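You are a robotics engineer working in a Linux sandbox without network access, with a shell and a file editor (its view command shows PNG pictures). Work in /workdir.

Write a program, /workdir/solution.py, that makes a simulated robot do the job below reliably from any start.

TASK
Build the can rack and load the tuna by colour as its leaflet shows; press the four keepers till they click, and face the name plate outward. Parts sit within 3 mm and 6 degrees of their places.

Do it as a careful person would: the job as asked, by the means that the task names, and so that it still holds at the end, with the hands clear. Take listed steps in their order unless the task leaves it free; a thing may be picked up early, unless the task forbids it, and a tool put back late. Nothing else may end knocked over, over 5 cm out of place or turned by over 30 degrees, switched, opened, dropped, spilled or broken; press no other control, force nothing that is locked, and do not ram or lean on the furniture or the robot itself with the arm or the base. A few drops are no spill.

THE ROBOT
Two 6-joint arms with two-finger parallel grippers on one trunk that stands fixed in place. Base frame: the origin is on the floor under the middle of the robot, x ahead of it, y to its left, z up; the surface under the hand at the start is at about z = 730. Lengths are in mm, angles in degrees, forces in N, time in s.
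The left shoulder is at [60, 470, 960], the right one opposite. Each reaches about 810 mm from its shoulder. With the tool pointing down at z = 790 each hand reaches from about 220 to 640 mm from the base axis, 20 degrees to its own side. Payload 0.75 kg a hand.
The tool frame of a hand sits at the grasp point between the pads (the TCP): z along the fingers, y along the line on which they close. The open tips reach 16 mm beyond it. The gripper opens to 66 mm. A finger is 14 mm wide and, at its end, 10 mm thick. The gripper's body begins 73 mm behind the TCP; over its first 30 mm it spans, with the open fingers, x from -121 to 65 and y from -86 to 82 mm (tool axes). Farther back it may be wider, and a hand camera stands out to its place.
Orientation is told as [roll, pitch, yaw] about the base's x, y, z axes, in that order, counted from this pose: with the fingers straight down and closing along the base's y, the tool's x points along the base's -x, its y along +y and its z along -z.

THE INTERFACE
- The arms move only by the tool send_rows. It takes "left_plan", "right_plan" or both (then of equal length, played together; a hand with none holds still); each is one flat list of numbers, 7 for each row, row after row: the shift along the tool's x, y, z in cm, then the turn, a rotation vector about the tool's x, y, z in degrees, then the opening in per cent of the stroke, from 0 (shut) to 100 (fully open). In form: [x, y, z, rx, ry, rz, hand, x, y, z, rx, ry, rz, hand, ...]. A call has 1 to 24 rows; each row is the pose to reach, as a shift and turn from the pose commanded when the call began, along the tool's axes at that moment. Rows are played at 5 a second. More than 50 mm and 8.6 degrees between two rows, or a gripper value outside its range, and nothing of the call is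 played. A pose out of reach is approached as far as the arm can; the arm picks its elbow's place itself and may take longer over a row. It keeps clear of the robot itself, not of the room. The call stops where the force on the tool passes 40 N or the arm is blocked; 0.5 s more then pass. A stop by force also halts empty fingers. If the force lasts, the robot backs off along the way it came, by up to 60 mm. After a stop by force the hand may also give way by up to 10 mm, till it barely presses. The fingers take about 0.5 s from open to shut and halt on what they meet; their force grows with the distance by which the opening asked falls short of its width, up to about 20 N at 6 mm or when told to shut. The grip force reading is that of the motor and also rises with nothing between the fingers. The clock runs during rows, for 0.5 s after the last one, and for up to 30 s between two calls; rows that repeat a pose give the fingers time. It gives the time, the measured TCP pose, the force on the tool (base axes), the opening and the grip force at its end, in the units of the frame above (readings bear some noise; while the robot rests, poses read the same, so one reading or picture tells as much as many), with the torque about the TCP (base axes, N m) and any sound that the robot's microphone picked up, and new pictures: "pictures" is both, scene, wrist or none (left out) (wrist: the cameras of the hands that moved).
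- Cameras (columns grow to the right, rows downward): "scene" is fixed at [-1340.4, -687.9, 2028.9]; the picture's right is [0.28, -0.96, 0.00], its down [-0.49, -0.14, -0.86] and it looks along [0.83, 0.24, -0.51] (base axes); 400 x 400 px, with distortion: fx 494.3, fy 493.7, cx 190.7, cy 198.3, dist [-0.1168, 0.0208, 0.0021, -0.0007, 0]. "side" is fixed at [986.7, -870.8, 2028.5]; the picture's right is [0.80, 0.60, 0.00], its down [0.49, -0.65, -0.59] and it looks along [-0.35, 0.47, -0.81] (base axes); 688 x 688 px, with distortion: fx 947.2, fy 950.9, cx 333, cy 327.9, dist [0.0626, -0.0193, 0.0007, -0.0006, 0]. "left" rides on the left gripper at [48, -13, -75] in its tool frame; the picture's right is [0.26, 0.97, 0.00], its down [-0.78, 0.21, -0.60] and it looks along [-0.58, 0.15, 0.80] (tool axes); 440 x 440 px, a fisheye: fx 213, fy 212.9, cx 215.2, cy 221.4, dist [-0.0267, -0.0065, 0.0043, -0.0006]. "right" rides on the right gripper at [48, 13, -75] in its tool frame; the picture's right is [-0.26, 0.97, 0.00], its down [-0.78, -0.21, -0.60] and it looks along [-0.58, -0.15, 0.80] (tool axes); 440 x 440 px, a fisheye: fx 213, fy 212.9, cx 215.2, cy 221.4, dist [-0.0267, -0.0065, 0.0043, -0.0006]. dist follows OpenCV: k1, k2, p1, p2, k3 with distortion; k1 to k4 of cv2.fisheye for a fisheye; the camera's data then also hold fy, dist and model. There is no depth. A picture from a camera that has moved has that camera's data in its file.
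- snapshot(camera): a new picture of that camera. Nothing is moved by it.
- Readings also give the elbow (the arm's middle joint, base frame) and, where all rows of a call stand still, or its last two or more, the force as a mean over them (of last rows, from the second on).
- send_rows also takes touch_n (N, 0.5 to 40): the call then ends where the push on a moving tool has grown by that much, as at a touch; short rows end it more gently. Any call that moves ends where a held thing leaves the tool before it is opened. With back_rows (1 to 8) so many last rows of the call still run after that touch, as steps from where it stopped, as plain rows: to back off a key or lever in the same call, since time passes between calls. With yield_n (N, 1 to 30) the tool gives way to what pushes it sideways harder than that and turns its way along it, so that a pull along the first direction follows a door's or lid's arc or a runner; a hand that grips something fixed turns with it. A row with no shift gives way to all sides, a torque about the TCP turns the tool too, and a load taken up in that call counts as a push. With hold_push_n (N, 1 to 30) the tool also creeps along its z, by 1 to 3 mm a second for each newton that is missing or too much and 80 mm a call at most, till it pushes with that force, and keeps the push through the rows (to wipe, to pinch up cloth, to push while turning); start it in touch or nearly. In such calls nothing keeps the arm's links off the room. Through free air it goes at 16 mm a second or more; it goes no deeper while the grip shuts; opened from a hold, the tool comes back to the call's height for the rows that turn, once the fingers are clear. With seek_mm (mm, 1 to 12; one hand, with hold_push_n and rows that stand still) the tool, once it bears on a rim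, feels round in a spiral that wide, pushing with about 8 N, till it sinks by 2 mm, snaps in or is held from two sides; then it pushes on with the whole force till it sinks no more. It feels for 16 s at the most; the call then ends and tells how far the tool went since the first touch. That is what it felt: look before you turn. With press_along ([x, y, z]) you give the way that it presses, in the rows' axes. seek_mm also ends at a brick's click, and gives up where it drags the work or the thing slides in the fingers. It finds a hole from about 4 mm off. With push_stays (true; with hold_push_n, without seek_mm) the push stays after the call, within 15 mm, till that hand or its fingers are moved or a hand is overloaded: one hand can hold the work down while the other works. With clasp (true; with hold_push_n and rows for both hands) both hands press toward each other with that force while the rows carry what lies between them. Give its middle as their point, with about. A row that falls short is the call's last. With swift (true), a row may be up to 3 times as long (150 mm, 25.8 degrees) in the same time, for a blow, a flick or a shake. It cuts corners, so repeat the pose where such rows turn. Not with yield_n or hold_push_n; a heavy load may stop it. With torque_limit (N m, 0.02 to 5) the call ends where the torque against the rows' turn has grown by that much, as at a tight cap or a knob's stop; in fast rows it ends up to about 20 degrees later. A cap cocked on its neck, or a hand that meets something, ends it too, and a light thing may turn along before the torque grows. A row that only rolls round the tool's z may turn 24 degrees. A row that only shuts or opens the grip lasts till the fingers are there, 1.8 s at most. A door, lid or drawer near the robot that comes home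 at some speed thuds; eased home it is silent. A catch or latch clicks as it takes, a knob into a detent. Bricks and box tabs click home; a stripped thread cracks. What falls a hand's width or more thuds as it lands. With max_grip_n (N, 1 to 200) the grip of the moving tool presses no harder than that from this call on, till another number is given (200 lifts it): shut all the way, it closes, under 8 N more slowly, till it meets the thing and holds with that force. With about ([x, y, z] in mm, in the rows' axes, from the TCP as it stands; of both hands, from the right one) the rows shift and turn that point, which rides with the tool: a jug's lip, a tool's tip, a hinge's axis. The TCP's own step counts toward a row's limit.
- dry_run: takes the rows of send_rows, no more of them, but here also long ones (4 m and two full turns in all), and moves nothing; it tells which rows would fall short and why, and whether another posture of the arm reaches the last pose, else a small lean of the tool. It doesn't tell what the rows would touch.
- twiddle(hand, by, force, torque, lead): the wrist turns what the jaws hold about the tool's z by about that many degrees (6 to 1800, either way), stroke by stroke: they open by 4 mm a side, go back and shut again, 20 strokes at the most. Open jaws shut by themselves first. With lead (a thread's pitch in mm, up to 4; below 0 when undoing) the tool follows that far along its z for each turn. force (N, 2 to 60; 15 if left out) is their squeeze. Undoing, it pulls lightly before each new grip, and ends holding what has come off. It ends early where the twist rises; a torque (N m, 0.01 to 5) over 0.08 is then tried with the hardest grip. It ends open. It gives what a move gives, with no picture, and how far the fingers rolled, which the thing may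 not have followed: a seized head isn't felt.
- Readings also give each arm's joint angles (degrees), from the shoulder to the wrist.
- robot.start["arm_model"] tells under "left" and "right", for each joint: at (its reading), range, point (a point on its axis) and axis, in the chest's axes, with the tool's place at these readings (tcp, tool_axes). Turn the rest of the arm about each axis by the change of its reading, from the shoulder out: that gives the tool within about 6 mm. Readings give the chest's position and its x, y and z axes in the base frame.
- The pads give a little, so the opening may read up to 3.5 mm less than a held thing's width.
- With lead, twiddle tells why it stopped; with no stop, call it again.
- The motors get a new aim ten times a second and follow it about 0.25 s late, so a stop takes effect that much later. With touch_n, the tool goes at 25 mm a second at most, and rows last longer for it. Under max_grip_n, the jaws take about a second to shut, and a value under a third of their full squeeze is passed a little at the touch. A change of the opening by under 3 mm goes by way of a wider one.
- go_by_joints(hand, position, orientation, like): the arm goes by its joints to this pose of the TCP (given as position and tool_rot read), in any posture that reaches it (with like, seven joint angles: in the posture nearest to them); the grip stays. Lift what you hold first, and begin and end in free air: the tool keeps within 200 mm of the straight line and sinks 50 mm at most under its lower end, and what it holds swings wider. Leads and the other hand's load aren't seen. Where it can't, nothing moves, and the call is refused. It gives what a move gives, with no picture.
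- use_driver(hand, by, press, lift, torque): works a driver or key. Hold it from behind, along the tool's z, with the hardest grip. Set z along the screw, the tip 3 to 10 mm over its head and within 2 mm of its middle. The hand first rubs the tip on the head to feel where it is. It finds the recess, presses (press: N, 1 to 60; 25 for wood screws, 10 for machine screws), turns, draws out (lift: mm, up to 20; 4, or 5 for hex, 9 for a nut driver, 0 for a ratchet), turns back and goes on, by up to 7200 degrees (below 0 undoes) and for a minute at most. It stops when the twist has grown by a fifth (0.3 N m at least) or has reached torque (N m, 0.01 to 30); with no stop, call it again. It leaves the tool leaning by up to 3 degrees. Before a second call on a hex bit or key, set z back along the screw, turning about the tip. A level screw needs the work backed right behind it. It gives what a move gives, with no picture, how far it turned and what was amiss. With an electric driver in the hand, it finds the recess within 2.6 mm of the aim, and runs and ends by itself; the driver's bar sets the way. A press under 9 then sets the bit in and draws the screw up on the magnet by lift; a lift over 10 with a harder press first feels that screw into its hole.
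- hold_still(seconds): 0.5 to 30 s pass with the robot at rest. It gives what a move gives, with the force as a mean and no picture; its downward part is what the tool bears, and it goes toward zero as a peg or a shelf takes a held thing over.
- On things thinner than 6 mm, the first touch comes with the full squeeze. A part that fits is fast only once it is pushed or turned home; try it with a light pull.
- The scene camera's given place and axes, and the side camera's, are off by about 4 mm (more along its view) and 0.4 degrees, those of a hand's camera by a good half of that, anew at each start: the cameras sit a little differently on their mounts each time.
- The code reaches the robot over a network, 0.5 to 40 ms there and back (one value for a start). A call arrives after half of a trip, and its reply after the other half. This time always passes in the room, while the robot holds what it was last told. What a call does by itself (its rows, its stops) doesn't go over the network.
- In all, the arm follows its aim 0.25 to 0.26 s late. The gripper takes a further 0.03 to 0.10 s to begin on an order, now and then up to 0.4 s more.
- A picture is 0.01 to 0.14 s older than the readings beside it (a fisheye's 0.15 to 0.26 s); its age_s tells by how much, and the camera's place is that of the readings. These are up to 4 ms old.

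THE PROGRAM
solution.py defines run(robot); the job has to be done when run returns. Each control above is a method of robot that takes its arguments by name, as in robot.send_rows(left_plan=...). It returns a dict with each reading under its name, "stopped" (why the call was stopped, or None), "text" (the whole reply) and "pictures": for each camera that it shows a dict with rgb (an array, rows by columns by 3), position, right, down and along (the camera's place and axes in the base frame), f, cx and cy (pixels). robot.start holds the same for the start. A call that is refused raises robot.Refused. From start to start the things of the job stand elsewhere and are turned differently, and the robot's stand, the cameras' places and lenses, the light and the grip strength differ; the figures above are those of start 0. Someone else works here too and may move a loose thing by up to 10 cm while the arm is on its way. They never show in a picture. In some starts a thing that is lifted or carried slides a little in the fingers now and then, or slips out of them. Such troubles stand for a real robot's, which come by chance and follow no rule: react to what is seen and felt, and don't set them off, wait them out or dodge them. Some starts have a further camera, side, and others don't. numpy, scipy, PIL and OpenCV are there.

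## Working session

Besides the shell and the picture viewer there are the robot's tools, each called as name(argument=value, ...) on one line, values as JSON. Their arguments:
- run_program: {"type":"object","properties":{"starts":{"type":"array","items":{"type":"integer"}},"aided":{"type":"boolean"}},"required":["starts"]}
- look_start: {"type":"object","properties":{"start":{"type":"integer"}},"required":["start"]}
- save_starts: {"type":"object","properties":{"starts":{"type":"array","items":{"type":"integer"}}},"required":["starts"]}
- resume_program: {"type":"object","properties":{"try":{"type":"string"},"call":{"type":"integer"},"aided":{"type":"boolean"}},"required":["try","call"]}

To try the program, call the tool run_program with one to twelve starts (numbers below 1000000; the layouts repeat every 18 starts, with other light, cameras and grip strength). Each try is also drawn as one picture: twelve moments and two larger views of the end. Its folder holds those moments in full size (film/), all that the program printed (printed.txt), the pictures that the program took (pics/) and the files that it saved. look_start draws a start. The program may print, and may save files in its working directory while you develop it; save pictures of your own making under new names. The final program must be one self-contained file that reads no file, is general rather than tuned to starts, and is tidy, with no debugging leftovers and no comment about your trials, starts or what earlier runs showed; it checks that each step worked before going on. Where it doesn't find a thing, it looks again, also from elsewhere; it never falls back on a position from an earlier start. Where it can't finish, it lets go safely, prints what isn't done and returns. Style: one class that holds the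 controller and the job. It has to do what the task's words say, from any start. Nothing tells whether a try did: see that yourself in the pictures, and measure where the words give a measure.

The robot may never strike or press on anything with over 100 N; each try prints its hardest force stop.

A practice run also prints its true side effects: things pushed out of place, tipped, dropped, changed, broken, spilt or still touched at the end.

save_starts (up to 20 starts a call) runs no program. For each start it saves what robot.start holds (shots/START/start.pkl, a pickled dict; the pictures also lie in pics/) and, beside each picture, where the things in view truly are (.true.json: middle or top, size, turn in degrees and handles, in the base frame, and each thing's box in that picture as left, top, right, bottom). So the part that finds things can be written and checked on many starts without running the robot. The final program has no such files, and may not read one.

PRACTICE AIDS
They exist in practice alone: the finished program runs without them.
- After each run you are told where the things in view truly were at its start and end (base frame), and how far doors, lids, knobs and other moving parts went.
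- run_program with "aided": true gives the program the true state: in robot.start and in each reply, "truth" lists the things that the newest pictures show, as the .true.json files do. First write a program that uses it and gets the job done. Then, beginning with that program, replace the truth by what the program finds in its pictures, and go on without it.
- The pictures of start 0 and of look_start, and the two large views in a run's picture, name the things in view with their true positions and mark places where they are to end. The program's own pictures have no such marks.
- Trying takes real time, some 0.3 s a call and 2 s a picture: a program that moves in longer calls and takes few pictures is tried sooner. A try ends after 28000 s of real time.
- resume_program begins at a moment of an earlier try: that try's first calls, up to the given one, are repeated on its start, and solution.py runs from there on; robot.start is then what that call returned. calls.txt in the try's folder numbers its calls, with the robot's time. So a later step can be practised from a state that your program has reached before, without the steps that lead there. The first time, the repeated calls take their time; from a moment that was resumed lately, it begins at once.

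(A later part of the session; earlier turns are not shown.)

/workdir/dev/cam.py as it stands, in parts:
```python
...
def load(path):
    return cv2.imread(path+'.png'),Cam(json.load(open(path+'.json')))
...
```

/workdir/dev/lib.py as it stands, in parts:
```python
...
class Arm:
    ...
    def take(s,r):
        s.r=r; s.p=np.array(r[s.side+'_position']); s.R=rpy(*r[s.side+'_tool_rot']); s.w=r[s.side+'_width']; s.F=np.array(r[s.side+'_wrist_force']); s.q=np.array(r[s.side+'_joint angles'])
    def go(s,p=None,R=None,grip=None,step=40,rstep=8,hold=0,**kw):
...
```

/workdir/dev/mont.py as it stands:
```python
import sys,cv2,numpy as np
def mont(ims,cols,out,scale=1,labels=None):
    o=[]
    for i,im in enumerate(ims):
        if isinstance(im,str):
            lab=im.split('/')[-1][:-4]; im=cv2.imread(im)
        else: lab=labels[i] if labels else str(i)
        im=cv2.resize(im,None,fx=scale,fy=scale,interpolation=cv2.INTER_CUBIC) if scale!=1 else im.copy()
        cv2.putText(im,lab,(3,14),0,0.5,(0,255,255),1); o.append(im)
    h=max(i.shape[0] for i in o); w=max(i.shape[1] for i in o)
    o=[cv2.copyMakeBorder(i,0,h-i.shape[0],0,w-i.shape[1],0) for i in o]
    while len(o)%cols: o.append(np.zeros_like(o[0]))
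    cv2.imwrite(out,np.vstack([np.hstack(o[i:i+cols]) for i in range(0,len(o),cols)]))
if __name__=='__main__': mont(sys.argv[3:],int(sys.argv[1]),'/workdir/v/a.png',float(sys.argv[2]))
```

View /workdir/v/a.png

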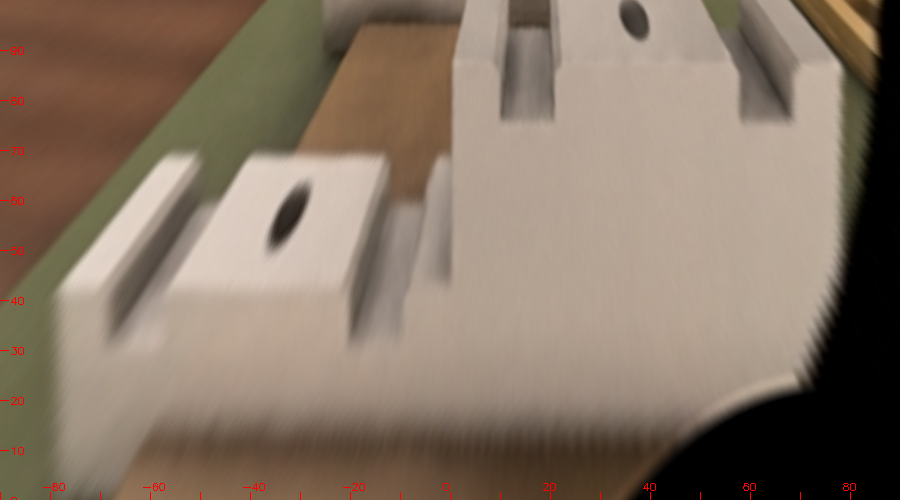

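```bash
cd /workdir; mkdir -p src; cat > src/a_geom.py <<'EOF'
import itertools

import cv2
import numpy as np
from scipy.spatial import ConvexHull
from scipy.spatial.transform import Rotation

X, Y, Z = np.eye(3)
DOWN = np.diag([-1.0, 1.0, -1.0])


# ---------------------------------------------------------------- poses (4 x 4; mm and degrees)

def unit(v):
    v = np.asarray(v, float)
    return v / (np.linalg.norm(v, axis=-1, keepdims=True) + 1e-12)


def turn(vector):
    """The rotation matrix of a rotation vector in degrees."""
    return cv2.Rodrigues(np.radians(np.asarray(vector, float)))[0]


def turn_vector(matrix):
    return Rotation.from_matrix(matrix[:3, :3]).as_rotvec(degrees=True)


def pose(place=(0, 0, 0), axes=None, yaw=0.0):
    m = np.eye(4)
    m[:3, :3] = turn(Z * yaw) if axes is None else axes
    m[:3, 3] = place
    return m


def inv(m):
    return pose(-m[:3, :3].T @ m[:3, 3], m[:3, :3].T)


def apply(m, points):
    return np.asarray(points, float) @ m[:3, :3].T + m[:3, 3]


def shifted(m, by):
    return pose(m[:3, 3] + by, m[:3, :3])


def nudged(m, step):
    """m shifted by step[:3] and turned about its own origin by step[3:], both in the outer axes."""
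    return pose(m[:3, 3] + step[:3], turn(step[3:]) @ m[:3, :3])


def gap(a, b):
    """The step that takes b to a."""
    return np.r_[a[:3, 3] - b[:3, 3], turn_vector(a[:3, :3] @ b[:3, :3].T)]


def yaw_of(m):
    return np.degrees(np.arctan2(m[1, 0] - m[0, 1], m[0, 0] + m[1, 1]))


def wrap(angle):
    return (angle + 180.0) % 360.0 - 180.0


def spread(frame, shift, angle, about):
    """Columns of one-sigma steps of a body at `about` that shifts and turns along the axes of `frame`."""
    axes = frame[:3, :3]
    turns = axes * np.broadcast_to(angle, 3)
    lever = np.cross(np.radians(turns.T), about - frame[:3, 3]).T
    return np.block([[axes * np.broadcast_to(shift, 3), lever], [np.zeros((3, 3)), turns]])
EOF
cat > src/b_shapes.py <<'EOF'


# ---------------------------------------------------------------- shapes of the parts

class Shape:
    """Convex solids (they hide and collide) and the edges that a camera can find on them.

    `look` names the picture channel in which the thing stands out from its surroundings.
    An edge has the normals of its two faces, and may have a direction toward its brighter side.
    """

    def __init__(self, look):
        self.look, self.solids, self.corners, self.tubes = look, [], [], []
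        self.edges = np.zeros((0, 5, 3))

    def solid(self, corners):
        hull = ConvexHull(corners)
        planes = np.unique(hull.equations.round(5), axis=0)
        self.solids.append(planes)
        self.corners.append(np.asarray(corners, float)[hull.vertices])

    def block(self, low, high):
        self.solid(list(itertools.product(*zip(low, high))))

    def line(self, a, b, face, other, bright=(0, 0, 0), pitch=2.0):
        a, b = np.array(a, float), np.array(b, float)
        n = max(1, round(np.linalg.norm(b - a) / pitch))
        rows = [[a + (b - a) * (i + 0.5) / n, (b - a) / n, face, other, bright] for i in range(n)]
        self.edges = np.concatenate([self.edges, rows])

    def box(self, low, high, pitch=2.0):
        self.block(low, high)
        ends = np.array([low, high], float)
        for k, u, v in itertools.product(range(3), (0, 1), (0, 1)):
            i, j = (k + 1) % 3, (k + 2) % 3
            a = ends[0].copy()
            a[i], a[j] = ends[u, i], ends[v, j]
            b = a.copy()
            b[k] = high[k]
            self.line(a, b, np.eye(3)[i] * (2 * u - 1), np.eye(3)[j] * (2 * v - 1), pitch=pitch)

    def outline(self, x0, x1, y0, y1, z, sign, pitch=3.0):
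        """The rim of a bright level face (sign 1), or of a dark recess in it (sign -1)."""
        for a, b, out in (((x0, y0), (x0, y1), -X), ((x1, y0), (x1, y1), X),
                          ((x0, y0), (x1, y0), -Y), ((x0, y1), (x1, y1), Y)):
            self.line((*a, z), (*b, z), Z, sign * out, -sign * out, pitch)

    def circle(self, centre, axis, radius, count, kind):
        u = unit(np.cross(axis, X))
        for angle in np.arange(count) * 2 * np.pi / count:
            out = u * np.cos(angle) + np.cross(axis, u) * np.sin(angle)
            faces = {'rim': (axis, out, 0 * X), 'hole': (axis, axis, out), 'band': (out, out, -axis)}[kind]
            row = [centre + radius * out, np.cross(axis, out) * 2 * np.pi * radius / count, *faces]
            self.edges = np.concatenate([self.edges, [row]])

    def drum(self, y0, y1, radius):
        ring = [(radius * np.cos(a), radius * np.sin(a)) for a in np.arange(12) * np.pi / 6]
        self.solid([(x, y, z) for x, z in ring for y in (y0, y1)])

    def tube(self, y0, y1, radius, count):
        """A cylinder's flank along y, which shows as two outlines."""
        self.tubes += [(y0 + (y1 - y0) * (i + 0.5) / count, (y1 - y0) / count, radius) for i in range(count)]

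    def edges_from(self, eye):
        """Rows of point, span, face, other face and bright side for an eye at this place."""
        rows = [self.edges]
        away = np.hypot(eye[0], eye[2])
        for y, span, radius in self.tubes:
            if away > radius:
                to_eye, c = eye * (1, 0, 1) / away, radius / away
                for side in (-1, 1):
                    out = c * to_eye + side * np.sqrt(1 - c * c) * np.cross(Y, to_eye)
                    rows.append([[y * Y + radius * out, span * Y, to_eye, -to_eye, -out]])
        return np.concatenate(rows)
EOF
cat > dev/parts0.py <<'EOF'
G=dict(gy=113.,gw=7.,gl=79.,sx=-85.5,sw=2.2,sl=61.,low=43.,hx=39.,hr=3.,nx=24.,nw=5.4,nt=7.,nd=11.,cp=51.,cw=4.,cr=9.,rr=5.,lab=12.,canr=32.5,canw=16.5)
def plinth(g=G):
    s=Shape('red'); s.block((-94,-128,-20),(94,128,0)); s.outline(-94,94,-128,128,0,1)
    for k in (-1,1): s.outline(-g['gl'],g['gl'],k*g['gy']-g['gw'],k*g['gy']+g['gw'],0,-1)
    s.outline(g['sx']-g['sw'],g['sx']+g['sw'],-g['sl'],g['sl'],0,-1)
    return s
def side(g=G):
    s=Shape('white'); prof=[(-78,0)]
    for c,top in ((-g['hx'],g['low']),(g['hx'],87)):
        x0=-78 if c<0 else 0
        prof.append((x0,top)); s.block((x0,-6,0),(x0+78,6,top-g['nd']))
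        for n in (c-g['nx'],c+g['nx']):
            prof+=[(n-g['nt'],top),(n-g['nw'],top-3),(n-g['nw'],top-g['nd']),(n+g['nw'],top-g['nd']),(n+g['nw'],top-3),(n+g['nt'],top)]
        prof.append((x0+78,top))
        for a,b in ((x0,c-g['nx']-6),(c-g['nx']+6,c+g['nx']-6),(c+g['nx']+6,x0+78)): s.block((a,-6,top-g['nd']),(b,6,top))
        s.circle(np.array([c,0,top]),Z,g['hr'],12,'hole')
    prof.append((78,0)); P=np.array([(x,0,z) for x,z in prof],float)
    N=unit(np.cross(np.roll(P,-1,0)-P,Y))
    for i in range(len(P)):
        a,b=P[i],P[(i+1)%len(P)]
        for k in (-1,1): s.line(a+6*k*Y,b+6*k*Y,N[i],k*Y)
        if np.cross(N[i-1],N[i])[1]>.7: s.line(a-6*Y,a+6*Y,N[i-1],N[i])
    return s
def rod(g=G):
    s=Shape('dark'); s.drum(-120,120,g['rr'])
    for i in range(-2,3):
        y=i*g['cp']; s.drum(y-g['cw'],y+g['cw'],g['cr']); s.tube(y-g['cw'],y+g['cw'],g['cr'],4)
        for k in (-1,1): s.circle((y+k*g['cw'])*Y,k*Y,g['cr'],24,'rim')
    return s
def can(g=G):
    s=Shape('colour'); s.drum(-16.5,16.5,32); s.tube(-g['lab'],g['lab'],g['canr'],8)
    for k in (-1,1): s.circle(k*g['lab']*Y,k*Y,g['canr'],64,'band')
    return s
def plate(g=G):
    s=Shape('white'); s.box((-1.5,-60,0),(1.5,60,36)); return s
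def mat():
    s=Shape('colour'); s.outline(-210,126,-411,405,0,1,8); return s
EOF
cat > src/c_view.py <<'EOF'


# ---------------------------------------------------------------- finding shapes in a picture

def hidden(points, eye, things):
    """Which points (rows) lie behind one of the things, each a (shape, pose), as seen from the eye."""
    out = np.zeros(len(points), bool)
    for shape, at in things:
        back = inv(at)
        e = apply(back, eye)
        rays = apply(back, points) - e
        length = np.linalg.norm(rays, axis=1)
        for planes in shape.solids:
            height, slope = planes[:, :3] @ e + planes[:, 3] + 0.25, rays @ planes[:, :3].T
            t = -height / np.where(np.abs(slope) < 1e-9, 1e-9, slope)
            enter = np.where(slope < 0, t, 0).max(axis=1)
            leave = np.where(slope < 0, 1, t).min(axis=1)
            out |= (enter < leave) & (enter < 1 - 0.5 / length)
    return out


class Fit:
    """A pose found in a picture: `share` of the `seen` edge length matched; `cov` is its covariance."""

    def __init__(self, at, share=0.0, seen=0.0, cov=None):
        self.at, self.share, self.seen, self.cov = at, share, seen, cov


class View:
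    """One picture of a hand's fisheye camera. Poses given to it are in the camera's frame."""

    BINS = 12

    def __init__(self, picture):
        self.rgb = picture['rgb'].astype(np.float32)
        axes = np.array([picture[k] for k in ('right', 'down', 'along')]).T
        self.read = pose(picture['position'], Rotation.from_matrix(axes).as_matrix())
        self.focal = np.array([picture['f'], picture['fy']])
        self.centre = np.array([picture['cx'], picture['cy']])
        self.dist = picture['dist']
        size = self.rgb.shape[:2]
        rows, cols = np.indices(size)
        self.free = np.hypot(cols - self.centre[0], rows - self.centre[1]) < self.focal[0]
        self.free[[0, 1, 2, -3, -2, -1]] = self.free[:, [0, 1, 2, -3, -2, -1]] = False
        self.channels, self.maps = {}, {}

    def bend(self, angle):
        return 1 + sum(k * angle ** (2 * i + 2) for i, k in enumerate(self.dist))

    def project(self, points):
        r = np.hypot(points[..., 0], points[..., 1]) + 1e-9
        angle = np.minimum(np.arctan2(r, points[..., 2]), 1.6)
        return self.centre + self.focal * points[..., :2] * (angle * self.bend(angle) / r)[..., None]

    def rays(self, pixels):
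        xy = (np.asarray(pixels, float) - self.centre) / self.focal
        angle = r = np.linalg.norm(xy, axis=-1, keepdims=True) + 1e-9
        for _ in range(6):
            angle = r / self.bend(angle)
        return np.concatenate([np.sin(angle) * xy / r, np.cos(angle)], axis=-1)

    def sample(self, image, pixels):
        p = pixels.astype(np.float32)
        return cv2.remap(image, p[..., 0], p[..., 1], cv2.INTER_LINEAR, borderMode=cv2.BORDER_REPLICATE)

    def is_free(self, pixels):
        c, r = np.clip(pixels.round().astype(int), 0, np.array(self.free.shape[::-1]) - 1).T
        return self.free[r, c].T

    def channel(self, look):
        """Per pixel: the channel's gradient (x, y) and the gradient that counts as a clear edge there."""
        if look not in self.channels:
            rgb = cv2.GaussianBlur(self.rgb, (0, 0), 0.6)
            top = rgb.max(axis=2)
            value = {'red': rgb[..., 0], 'white': rgb[..., 2], 'dark': -rgb[..., :2].mean(axis=2),
                     'colour': top - rgb.min(axis=2)}[look]
            gx, gy = (cv2.Scharr(value, cv2.CV_32F, *d) / 32 for d in ((1, 0), (0, 1)))
            clear = 1.0 + 0.03 * cv2.GaussianBlur(top if look == 'colour' else np.abs(value), (0, 0), 2)
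            self.channels[look] = np.dstack([gx, gy, clear])
        return self.channels[look]

    def edge_maps(self, look, blur):
        """For each gradient direction, how near (0 to 1) a clear edge of that direction is."""
        if (look, blur) not in self.maps:
            gx, gy, clear = np.moveaxis(self.channel(look), 2, 0)
            size = np.hypot(gx, gy) + 1e-6
            strength = size ** 2 / (size ** 2 + (1.5 * clear) ** 2) * self.free
            disc = cv2.getStructuringElement(cv2.MORPH_ELLIPSE, (2 * (blur // 2) + 1,) * 2)
            maps = []
            for angle in np.arange(self.BINS) * 2 * np.pi / self.BINS:
                along = (gx * np.float32(np.cos(angle)) + gy * np.float32(np.sin(angle))) / size
                match = np.clip((along - 0.85) / 0.11, 0, 1) * strength
                maps.append(cv2.GaussianBlur(cv2.dilate(match, disc), (0, 0), 0.6 * blur))
            self.maps[look, blur] = np.array(maps)
        return self.maps[look, blur]

    def visible(self, parts, at, others):
        """The edge samples in view of the parts, (shape, pose) in a group that stands at `at`.

        Gives their points, spans and bright sides (zero if unknown) in the group's frame, and their channels.
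        """
        found, looks = [], []
        for shape, place in parts:
            eye = inv(at @ place)[:3, 3]
            point, span, face, other, bright = shape.edges_from(eye).transpose(1, 0, 2)
            to_eye = unit(eye - point)
            a, b = (face * to_eye).sum(1), (other * to_eye).sum(1)
            outline = (a * b < 0) & ~bright.any(axis=1)
            bright = np.where(outline[:, None], -(face + other), bright)
            keep = np.where((face == other).all(axis=1), a > 0.25, np.maximum(a, b) > 0.03)
            keep &= bright.any(axis=1) | (np.minimum(a, b) > 0.15)
            rows = np.stack([point, span, bright], 1)[keep] @ place[:3, :3].T
            rows[:, 0] += place[:3, 3]
            found.append(rows)
            looks += [shape.look] * len(rows)
        rows, looks = np.concatenate(found), np.array(looks)
        points = apply(at, rows[:, 0])
        keep = self.is_free(self.project(points))
        keep[keep] = ~hidden(points[keep], np.zeros(3), [(s, at @ p) for s, p in parts] + list(others))
        return rows[keep], looks[keep]

    def linearise(self, rows, at):
        """Pixels, normals (to the bright side), weights and pixel shifts per step of the pose."""
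        point, span, bright = (rows @ at[:3, :3].T).transpose(1, 0, 2)
        pixel = self.project(point + at[:3, 3])
        slope = np.stack([self.project(point + at[:3, 3] + 0.01 * d) - pixel for d in (X, Y, Z)], 2) * 100
        along = np.einsum('nij,nj->ni', slope, span)
        normal = unit(along[:, ::-1] * (1, -1))
        normal[np.einsum('ni,nij,nj->n', normal, slope, bright) < 0] *= -1
        weight = np.minimum(np.linalg.norm(along, axis=1) / 4, 1.5)
        return pixel, normal, weight, np.concatenate([slope, np.radians(np.cross(point[:, None], slope))], 2)

    def offsets(self, pixel, normal, signed, looks, reach):
        """How far along each normal the best edge lies, and how clear it is (0 to 1)."""
        steps = np.arange(-reach - 0.5, reach + 0.6, 0.5)
        line = pixel[:, None] + steps[:, None] * normal[:, None]
        side = normal[:, None, ::-1] * (1, -1)
        field = np.zeros(line.shape[:2] + (3,), np.float32)
        for look in set(looks):
            m = looks == look
            field[m] = sum(self.sample(self.channel(look), line[m] + k * side[m]) for k in (-1, 0, 1)) / 3
        rise = (field[..., :2] * normal[:, None]).sum(2)
        rise = np.where(signed[:, None], rise, np.abs(rise))
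        straight = rise > 0.8 * np.linalg.norm(field[..., :2], axis=2)
        power = np.maximum(rise, 0) / field[..., 2] * straight * self.is_free(line)
        peak = (rise[:, 1:-1] >= rise[:, :-2]) & (rise[:, 1:-1] > rise[:, 2:])
        merit = peak * np.sqrt(power[:, 1:-1]) * np.exp(-(steps[1:-1] / reach) ** 2)
        k, n = merit.argmax(axis=1) + 1, np.arange(len(pixel))
        before, top, after = rise[n, k - 1], rise[n, k], rise[n, k + 1]
        fine = np.clip(0.5 * (before - after) / np.minimum(before - 2 * top + after, -1e-6), -0.5, 0.5)
        return steps[k] + 0.5 * fine, np.clip(power[n, k] - 0.3, 0, 1) * (merit.max(axis=1) > 0)

    def search(self, rows, looks, at, root, keep=3):
        """Likely poses within the spread `root` around `at`, by coarse-to-fine sampling of edge maps."""
        random = np.random.default_rng(0)
        pixel, normal, weight, jac = self.linearise(rows, at)
        pick = random.choice(len(rows), 160, p=weight / weight.sum())
        pixel, normal, looks, jac = pixel[pick], normal[pick], looks[pick], jac[pick] @ root
        signed = rows[pick, 2].any(axis=1)
        power, basis = np.linalg.eigh(np.einsum('nij,nik->jk', jac, jac) / len(pick))
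        size, jac = np.sqrt(np.maximum(power, 1e-9)), jac @ basis
        if size[-1] < 1.2:
            return [at]
        bins = np.round(np.arctan2(normal[:, 1], normal[:, 0]) * self.BINS / (2 * np.pi)).astype(int) % self.BINS
        best, width = np.zeros((1, len(size))), np.full(len(size), 1.3)
        for blur in [b for b in (8, 4) if size[-1] > 1.2 * b] + [2, 2]:
            count = 4000 if len(best) == 1 else 1500
            tried = best[np.arange(count) % len(best)] + random.normal(size=(count, len(size))) * width
            tried[:len(best)] = best
            where = pixel + (tried @ jac.reshape(-1, len(size)).T).reshape(count, -1, 2)
            c, r = np.clip(where.round().astype(int), 0, np.array(self.free.shape[::-1]) - 1).transpose(2, 0, 1)
            score = -0.006 * (tried ** 2).sum(1)
            for look in set(looks):
                m, maps = looks == look, self.edge_maps(look, blur)
                hit = maps[bins[m], r[:, m], c[:, m]]
                other = maps[(bins[m] + self.BINS // 2) % self.BINS, r[:, m], c[:, m]]
                score += np.where(signed[m], hit, 0.5 * np.maximum(hit, other)).sum(1) / len(pick)
            best = []
            for candidate in tried[np.argsort(-score)[:400]]:
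                if len(best) < 8 and (not best or np.linalg.norm((best - candidate) * size, axis=1).min() > blur):
                    best.append(candidate)
            best, width = np.array(best), np.minimum(0.6, 0.5 * blur / size)
        return [nudged(at, root @ basis @ b) for b in best[:keep]]

    def refine(self, parts, at, prior, stiff, others):
        for number, reach in enumerate((4.0, 3.0, 2.0, 2.0)):
            if number % 2 == 0:
                rows, looks = self.visible(parts, at, others)
                if len(rows) < 8:
                    return Fit(at)
            signed = rows[:, 2].any(axis=1)
            pixel, normal, weight, jac = self.linearise(rows, at)
            miss, clear = self.offsets(pixel, normal, signed, looks, reach)
            jac = np.einsum('ni,nij->nj', normal, jac)
            weight = weight * np.where(signed, 1, 0.4)
            step, pull = np.zeros(6), stiff @ gap(prior, at)
            for scale in (reach, 0.5 * reach, 0.3 * reach, 0.3 * reach):
                w = 2 * weight * clear / (1 + ((miss - jac @ step) / scale) ** 2) ** 2
                info = jac.T @ (w[:, None] * jac) + stiff
                step = np.linalg.solve(info, jac.T @ (w * miss) + pull)
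            at = nudged(at, step)
        matched = weight * clear * np.exp(-(miss - jac @ step) ** 4)
        return Fit(at, matched.sum() / weight.sum(), 4 * weight.sum(), np.linalg.inv(info))

    def find(self, parts, at, root, others=()):
        """Fit the group of parts, expected at `at` with one-sigma steps `root`, behind the `others`."""
        rows, looks = self.visible(parts, at, others)
        if len(rows) < 8:
            return Fit(at)
        cov = root @ root.T + 1e-4 * np.eye(6)
        starts = self.search(rows, looks, at, np.linalg.cholesky(cov))
        fits = [self.refine(parts, start, at, np.linalg.inv(cov), others) for start in starts]
        return max(fits, key=lambda fit: fit.share)
EOF
cat > dev/tools.py <<'EOF'
import json,glob,pickle,time,os,sys
np.set_printoptions(linewidth=220,suppress=True,precision=2)
sys.path.insert(0,'/workdir/dev')
from mont import mont
def loadpic(path):
    d=json.load(open(path+'.json')); d['rgb']=cv2.imread(path+'.png')[...,::-1]; return d
def draw(v,items,scale=2,crop=None,others=()):
    im=cv2.resize(v.rgb[...,::-1].astype(np.uint8),None,fx=scale,fy=scale,interpolation=cv2.INTER_CUBIC)
    for k,(parts,at) in enumerate(items):
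        rows,_=v.visible(parts,at,others)
        if not len(rows): continue
        for p,s in zip(v.project(apply(at,rows[:,0])),rows[:,2].any(axis=1)):
            cv2.circle(im,tuple((((p+.5)*scale-.5)*16).round().astype(int)),14,[(0,0,255),(255,0,255),(0,255,0),(255,0,0)][k%4] if s else (255,255,0),-1,cv2.LINE_AA,4)
    if crop: im=im[int(crop[0]*scale):int(crop[1]*scale),int(crop[2]*scale):int(crop[3]*scale)]
    return im
def mount(side):
    k=-1 if side=='left' else 1
    al=unit([-.5792,-.1543*k,.8004]); ri=unit([-.2575*k,.9663,0]); 
    return pose((48,13*k,-75),Rotation.from_matrix(np.array([ri,np.cross(al,ri),al]).T).as_matrix())
EOF
cat > dev/t1.py <<'EOF'
for f in ['src/a_geom.py','src/b_shapes.py','src/c_view.py','dev/parts0.py','dev/tools.py']: exec(open('/workdir/'+f).read())
# mount from start readings
for side_ in ('left','right'):
    A=[]
    for s in range(18):
        d=pickle.load(open(f'shots/{s}/start.pkl','rb'))
        t=pose(d[side_+'_position'],Rotation.from_euler('xyz',d[side_+'_tool_rot'],degrees=True).as_matrix()@DOWN)
        A.append(gap(inv(t)@View(d['pictures'][side_]).read,mount(side_)))
    print(side_,np.mean(A,0),np.std(A,0)); print(np.array(A)[:4])
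EOF
python3 dev/t1.py
```

```text
left [-0.32  0.39 -0.76  0.08  0.18  0.08] [0.23 0.3  0.14 0.05 0.06 0.05]
[[-0.31  0.71 -0.89  0.05  0.14  0.09]
 [-0.35  0.07 -0.66  0.09  0.17  0.03]
 [-0.54  0.46 -0.62  0.13  0.15  0.14]
 [-0.49  0.29 -0.7   0.02  0.12 -0.02]]
right [-0.42 -0.27  0.66 -0.03  0.19 -0.07] [0.74 0.82 0.13 0.04 0.06 0.05]
[[ 0.49  0.38  0.75 -0.03  0.15 -0.1 ]
 [-1.24 -1.13  0.64 -0.04  0.12 -0.1 ]
 [-0.76  0.24  0.65  0.01  0.13 -0.05]
 [-1.84  0.29  0.84 -0.07  0.17 -0.1 ]]
```

```bash
cd /workdir; cat > dev/t2.py <<'EOF'
for f in ['src/a_geom.py','src/b_shapes.py','src/c_view.py','dev/parts0.py','dev/tools.py']: exec(open('/workdir/'+f).read())
def scene(g):
    P=[(plinth(g),pose((0,0,0)))]; S,R,C=side(g),rod(g),can(g)
    P+=[(S,pose((x,282,-16),yaw=-90)) for x in (28,80)]+[(R,pose((x,282,-3))) for x in (-178,-138,-98,-58)]
    P+=[(C,pose((x,y,16))) for x in (-162,-52) for y in (-189,-251,-313,-375)]+[(plate(g),pose((-161,0,-16)))]
    return P
W=pose((486,-5,762))
def fingers(v):
    d=(cv2.GaussianBlur(v.rgb,(0,0),1).max(2)<80).astype(np.uint8); d[:160]=0
    d=cv2.morphologyEx(d,cv2.MORPH_OPEN,np.ones((7,7)))
    n,l=cv2.connectedComponents(d); v.free&=~(cv2.dilate((l==l[430,220]).astype(np.uint8),np.ones((13,13)))>0)
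if __name__=='__main__':
  P=scene(G); out=[];ims=[]
  for f in sorted(glob.glob('runs/005_start1/pics/*t.png')):
    n=f.split('/')[-1][:-4]
    if 0<int(n[:3])<45: continue
    v=View(loadpic(f[:-4])); fingers(v); t0=time.time()
    at=inv(v.read)@W; tcp=inv(mount(n[4:]))
    fit=v.find(P,at,spread(tcp,5,2.5,at[:3,3]))
    fit=v.find(P,fit.at,spread(tcp,1,.5,at[:3,3]))
    cam=W@inv(fit.at); e=gap(cam@tcp,v.read@tcp); R=(v.read@tcp)[:3,:3]
    print(n,'%.2f %4d %.2fs'%(fit.share,fit.seen,time.time()-t0),(v.read@tcp)[:3,3].round(),e,R.T@e[3:])
    out.append((f,fit.at)); ims.append(draw(v,[(P,fit.at)],1.5,(0,330,20,420)))
  pickle.dump(out,open('dev/poses.pkl','wb')); mont([ims[i] for i in (0,2,5,9,12,14,15,19,21)],3,'v/a.png')
EOF
python3 dev/t2.py
```

```text
000_left 0.75 2007 3.10s [ 346.   73. 1014.] [2.54 1.77 2.   0.9  0.33 1.85] [-0.87  0.36 -1.85]
000_right 0.83 1446 1.07s [ 419. -343. 1006.] [-0.06  4.77  3.69  2.02 -0.57 -0.67] [-2.03 -0.58  0.63]
047_left 0.76 1586 1.29s [546. 275. 883.] [-1.58 -2.48  1.24  1.1   0.48  1.51] [-1.1   0.45 -1.52]
052_left 0.76 1789 1.98s [546. 237. 874.] [-0.37 -0.33  1.92  1.07  0.42  1.74] [-1.07  0.39 -1.74]
056_left 0.78 1426 1.41s [543. 313. 880.] [-0.09 -0.08 -2.77  1.07  0.51  1.64] [-1.03  0.49 -1.66]
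060_left 0.71 1476 1.66s [548. 277. 880.] [ 1.7  -1.1  -0.82 -0.24 -0.02  1.6 ] [-0.82 -0.03 -1.4 ]
063_left 0.70 1371 0.88s [522. 276. 888.] [ 3.3  -2.27  0.63 -0.91 -0.48  1.67] [-0.66 -0.49 -1.78]
068_left 0.71 1838 1.51s [514. 278. 910.] [-2.14 -2.28  1.66  1.09  0.25  1.48] [-1.07  0.23 -1.49]
072_left 0.70 2111 1.11s [516. 272. 888.] [-2.16 -2.51  0.82  0.39  1.18  1.01] [ 0.67  0.59 -1.33]
077_left 0.66 1983 1.36s [398. 275. 861.] [ 1.75 -0.07  0.72  1.22  0.64  1.5 ] [-1.21  0.62 -1.52]
082_left 0.41 2163 1.84s [398. 356. 809.] [ 1.51 -0.43  3.52 -0.13  0.84  0.71] [ 0.13  0.83 -0.73]
086_left 0.56 2086 1.38s [397. 189. 809.] [-0.03 -1.33  2.18  1.35  0.39  1.63] [-1.34  0.38 -1.64]
091_left 0.57 2050 1.52s [374. 346. 831.] [-1.53 -3.49 -0.2  -0.02  1.66  0.67] [ 1.23  0.54 -1.18]
095_left 0.65 1429 0.83s [519. 104. 847.] [0.14 0.45 1.53 1.09 0.12 1.9 ] [-1.09  0.1  -1.9 ]
099_left 0.67 1788 0.90s [447. 106. 797.] [ 0.37 -0.5  -1.45  1.2  -0.08  1.58] [-1.17 -0.06 -1.6 ]
103_left 0.60 1846 0.82s [429.  44. 807.] [-0.73 -0.27  3.96  0.69  0.24  1.81] [-0.68  0.24 -1.81]
107_left 0.77 1596 1.06s [333.  -5. 832.] [ 0.4   0.19  0.36  0.91 -0.06  1.64] [-0.89 -0.03 -1.65]
110_left 0.80 1853 0.82s [323.  -2. 833.] [-0.02  0.02 -0.16  0.49  0.36  1.75] [-0.36  0.61 -1.71]
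117_right 0.52 1917 1.30s [ 355. -257.  859.] [-1.85  4.11  5.95  1.96 -0.22 -1.5 ] [-1.96 -0.2   1.49]
122_right 0.63  835 1.03s [ 468. -379.  861.] [-3.44  4.03  6.24  1.11 -1.6  -1.38] [-1.1  -1.6   1.39]
126_right 0.69 1441 1.14s [ 437. -378.  882.] [ 0.14 -2.02  5.57  0.81 -1.44 -1.98] [ 1.81 -1.25  1.33]
131_right 0.69 1203 0.68s [ 520. -111.  865.] [-3.36  3.01  5.4   2.62 -0.37 -0.24] [-2.61 -0.38  0.25]
```

View /workdir/v/a.png

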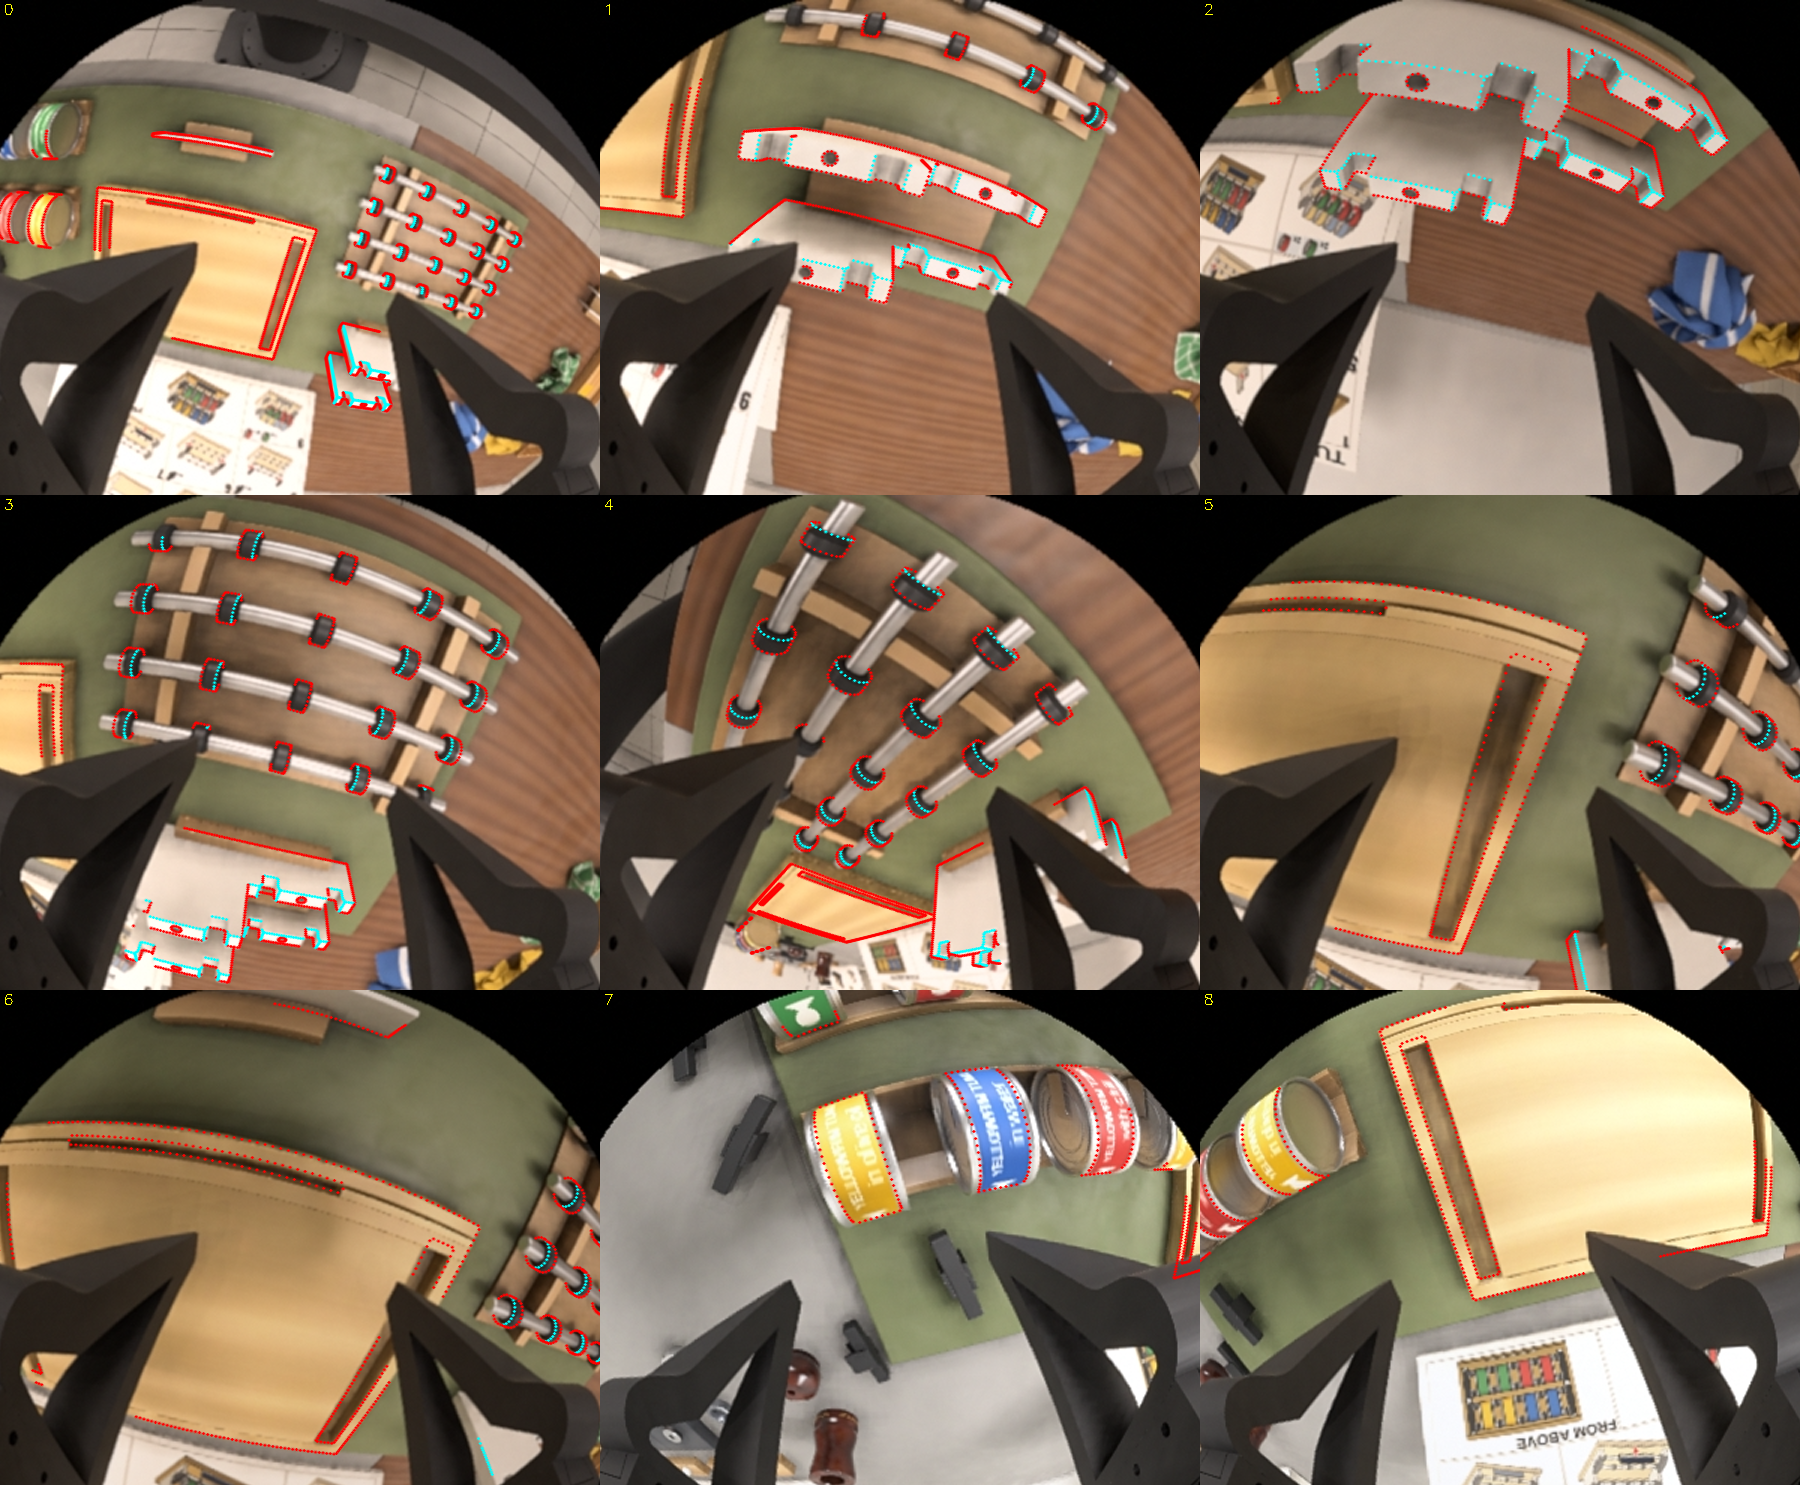

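```bash
cd /workdir; python3 - <<'EOF'
s=open('dev/parts0.py').read()
s=s.replace("G=dict(","G=dict(gx=4.,ox=0.,oy=0.,oz=0.,rx=0.,ry=0.,rz=0.,cx=0.,cy=0.,cz=0.,high=87.,").replace("s.outline(-g['gl'],g['gl'],","s.outline(g['gx']-g['gl'],g['gx']+g['gl'],").replace("(g['hx'],87)","(g['hx'],g['high'])").replace("cp=51.","cp=50.5")
open('dev/parts0.py','w').write(s)
s=open('dev/t2.py').read()
s=s.replace("pose((x,282,-16)","pose((x+g['ox'],282+g['oy'],-16+g['oz'])").replace("pose((x,282,-3))","pose((x+g['rx'],282+g['ry'],-3+g['rz']))").replace("pose((x,y,16))","pose((x+g['cx'],y+g['cy'],16+g['cz']))")
s=s.replace("    return P\n","    st=Shape('red'); st.block((8,232,-20),(100,332,-3)); P.append((st,pose()))\n    return P\n")
open('dev/t2.py','w').write(s)
EOF
cat > dev/calib.py <<'EOF'
from scipy.spatial import cKDTree
def calib(scene,g,keys,data,iters=4,sig=2.,prior=None):
    # data: list of [view, at, others]
    g0=dict(g)
    for it in range(iters):
        P=scene(g); Pk=[scene({**g,k:g[k]+1e-3}) for k in keys]
        H=np.eye(len(keys))/sig**2; b=np.array([g0[k]-g[k] for k in keys])/sig**2; sh=[]
        for d in data:
            v,at,oth=d[:3]
            fit=v.refine(P,at,at,np.eye(6)*.01,oth); d[1]=at=fit.at; sh.append(fit.share)
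            rows,looks=v.visible(P,at,oth)
            allp=lambda P:np.concatenate([apply(p,s.edges_from(inv(at@p)[:3,3])[:,0]) for s,p in P])
            A=allp(P); idx=cKDTree(A).query(rows[:,0])[1]
            px,nr,w,jac=v.linearise(rows,at); signed=rows[:,2].any(1)
            miss,clear=v.offsets(px,nr,signed,looks,3.5 if it<iters-2 else 2.)
            J=np.einsum('ni,nij->nj',nr,jac)
            Jg=[]
            for Q in Pk:
                B=allp(Q)
                Jg.append(((J[:,:3]@at[:3,:3])*((B-A)[idx]*1e3)).sum(1) if len(B)==len(A) else np.zeros(len(J)))
            Jg=np.array(Jg).T; w=w*clear/(1+(miss/(2. if it<iters-2 else .8))**2)**2
            Hpp=J.T@(w[:,None]*J)+np.eye(6)*.01; Hpg=J.T@(w[:,None]*Jg)
            H+=Jg.T@(w[:,None]*Jg)-Hpg.T@np.linalg.solve(Hpp,Hpg); b+=Jg.T@(w*miss)-Hpg.T@np.linalg.solve(Hpp,J.T@(w*miss))
        for k,s in zip(keys,np.linalg.solve(H,b)): g[k]+=s
        print(it,'share %.3f'%np.mean(sh),' '.join('%s=%.2f'%(k,g[k]) for k in keys))
    print('sd',' '.join('%s=%.2f'%(k,s*.5) for k,s in zip(keys,np.sqrt(np.diag(np.linalg.inv(H))))))
    return g
EOF
cat > dev/t3.py <<'EOF'
exec(open('/workdir/dev/t2.py').read().split("if __name__")[0]); exec(open('/workdir/dev/calib.py').read())
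data=[]
for f,at in pickle.load(open('dev/poses.pkl','rb')):
    v=View(loadpic(f[:-4])); fingers(v); data.append([v,at,(),f])
g=calib(scene,dict(G),[k for k in G if k not in('rr','canw')],data,6)
pickle.dump((g,[(d[3],d[1]) for d in data]),open('dev/poses2.pkl','wb'))
for v,at,_,f in data:
    n=f.split('/')[-1][:-4]; tcp=inv(mount(n[4:])); cam=W@inv(at); e=gap(cam@tcp,v.read@tcp); R=(v.read@tcp)[:3,:3]
    print(n,(v.read@tcp)[:3,3].round(),e[:3],R.T@e[3:])
ims=[]
for i,o,ra,rb in [(14,(0,0,0),(-135,-40),(-100,-40)),(13,(0,0,0),(-135,-40),(40,100)),(15,(0,0,0),(-95,0),(-110,-50)),(21,(0,0,0),(40,135),(40,100))]:
    v,at=data[i][:2]; res=.125
    A,B=np.meshgrid(np.arange(*ra,res),np.arange(rb[1],rb[0],-res)); im=cv2.remap(v.rgb[...,::-1],*np.moveaxis(v.project(apply(at,np.stack([B,-A,0*A],-1))).astype(np.float32),2,0),cv2.INTER_CUBIC).clip(0,255).astype(np.uint8)
    for t in range(ra[0]//5*5,ra[1],5): x=int((t-ra[0])/res); cv2.line(im,(x,470),(x,480),(0,0,255)); cv2.putText(im,str(-t),(x-10,465),0,.35,(255,0,0))
    for t in range(rb[0],rb[1],5): y=int((rb[1]-t)/res); cv2.line(im,(0,y),(10,y),(0,0,255)); cv2.putText(im,str(t),(12,y+4),0,.35,(255,0,0))
    ims.append(im)
mont(ims,2,'v/a.png')
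EOF
time python3 dev/t3.py
```

```text
0 share 0.713 gx=4.07 ox=-0.09 oy=-0.07 oz=0.75 rx=-0.13 ry=-0.10 rz=0.37 cx=-0.04 cy=-0.01 cz=0.87 high=86.79 gy=112.14 gw=7.33 gl=78.46 sx=-85.03 sw=2.26 sl=60.65 low=41.83 hx=39.02 hr=2.82 nx=24.04 nw=5.46 nt=6.63 nd=11.68 cp=50.29 cw=3.90 cr=8.70 lab=11.53 canr=31.97
1 share 0.787 gx=4.00 ox=-0.10 oy=-0.07 oz=0.84 rx=-0.14 ry=-0.05 rz=0.33 cx=0.01 cy=0.01 cz=0.97 high=86.71 gy=112.00 gw=7.44 gl=78.37 sx=-84.91 sw=2.26 sl=60.67 low=41.52 hx=39.01 hr=2.81 nx=24.05 nw=5.48 nt=6.57 nd=11.86 cp=50.18 cw=3.82 cr=8.67 lab=11.48 canr=31.85
2 share 0.791 gx=4.02 ox=-0.10 oy=-0.08 oz=0.81 rx=-0.12 ry=-0.01 rz=0.31 cx=0.10 cy=0.02 cz=1.01 high=86.69 gy=111.97 gw=7.46 gl=78.33 sx=-84.62 sw=2.54 sl=60.55 low=41.44 hx=39.01 hr=2.81 nx=24.05 nw=5.49 nt=6.55 nd=11.91 cp=50.07 cw=3.76 cr=8.67 lab=11.48 canr=31.82
3 share 0.795 gx=4.02 ox=-0.11 oy=-0.08 oz=0.79 rx=-0.12 ry=0.01 rz=0.29 cx=0.11 cy=0.03 cz=1.02 high=86.69 gy=111.96 gw=7.46 gl=78.31 sx=-84.60 sw=2.56 sl=60.50 low=41.41 hx=39.01 hr=2.81 nx=24.05 nw=5.49 nt=6.54 nd=11.91 cp=50.00 cw=3.71 cr=8.68 lab=11.48 canr=31.81
4 share 0.796 gx=4.00 ox=-0.13 oy=-0.14 oz=0.61 rx=-0.08 ry=0.03 rz=0.17 cx=0.09 cy=0.03 cz=0.88 high=86.78 gy=111.94 gw=7.49 gl=78.32 sx=-84.73 sw=2.56 sl=60.49 low=41.61 hx=39.02 hr=2.80 nx=24.06 nw=5.48 nt=6.61 nd=11.94 cp=49.99 cw=3.60 cr=8.68 lab=11.48 canr=31.81
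5 share 0.796 gx=4.00 ox=-0.14 oy=-0.15 oz=0.56 rx=-0.07 ry=0.04 rz=0.14 cx=0.08 cy=0.04 cz=0.82 high=86.81 gy=111.94 gw=7.50 gl=78.34 sx=-84.79 sw=2.56 sl=60.51 low=41.68 hx=39.02 hr=2.80 nx=24.06 nw=5.48 nt=6.65 nd=11.96 cp=49.97 cw=3.51 cr=8.69 lab=11.48 canr=31.81
sd gx=0.09 ox=0.07 oy=0.07 oz=0.17 rx=0.06 ry=0.07 rz=0.10 cx=0.12 cy=0.13 cz=0.15 high=0.15 gy=0.03 gw=0.02 gl=0.09 sx=0.04 sw=0.02 sl=0.12 low=0.15 hx=0.03 hr=0.03 nx=0.02 nw=0.04 nt=0.03 nd=0.06 cp=0.03 cw=0.02 cr=0.02 lab=0.02 canr=0.05
000_left [ 346.   73. 1014.] [2.55 1.17 1.51] [-0.89  0.29 -1.95]
000_right [ 419. -343. 1006.] [-0.35  4.88  3.34] [-2.07 -0.74  0.56]
047_left [546. 275. 883.] [-1.66 -2.58  0.98] [-1.01  0.45 -1.56]
052_left [546. 237. 874.] [-0.5  -0.34  2.03] [-0.95  0.35 -1.73]
056_left [543. 313. 880.] [-0.26 -0.41 -2.98] [-1.02  0.51 -1.76]
060_left [548. 277. 880.] [ 1.81 -0.87 -0.84] [-0.57  0.24 -1.65]
063_left [522. 276. 888.] [ 3.34 -1.95  0.78] [-0.45 -0.22 -2.12]
068_left [514. 278. 910.] [-2.06 -2.12  1.45] [-0.92  0.33 -1.5 ]
072_left [516. 272. 888.] [-2.38 -2.76  1.14] [ 0.65  0.62 -1.39]
077_left [398. 275. 861.] [1.26 0.11 0.02] [-1.01  0.36 -1.48]
082_left [398. 356. 809.] [ 1.23 -2.22  2.41] [-0.63  0.54 -1.2 ]
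086_left [397. 189. 809.] [-0.17 -0.47  2.31] [-0.95  0.29 -1.53]
091_left [374. 346. 831.] [-1.9  -3.68 -0.23] [ 1.04  0.46 -1.19]
095_left [519. 104. 847.] [-0.13  0.29  2.32] [-0.93  0.2  -1.83]
099_left [447. 106. 797.] [ 0.73 -0.67 -0.72] [-0.94  0.32 -1.66]
103_left [429.  44. 807.] [-1.39 -0.66  3.75] [-0.89  0.05 -1.6 ]
107_left [333.  -5. 832.] [0.34 0.05 0.92] [-0.73  0.03 -1.57]
110_left [323.  -2. 833.] [ 0.25 -0.06 -0.75] [-0.46  0.49 -1.68]
117_right [ 355. -257.  859.] [-1.82  3.86  5.56] [-2.   -0.36  1.48]
122_right [ 468. -379.  861.] [-2.24  3.73  4.45] [-1.62 -0.98  1.2 ]
126_right [ 437. -378.  882.] [ 0.34 -1.88  4.96] [ 1.65 -1.42  1.38]
131_right [ 520. -111.  865.] [-2.62  4.41  5.37] [-2.19 -0.12  0.5 ]
real	2m29.734s
user	2m20.531s
sys	0m1.881s
```

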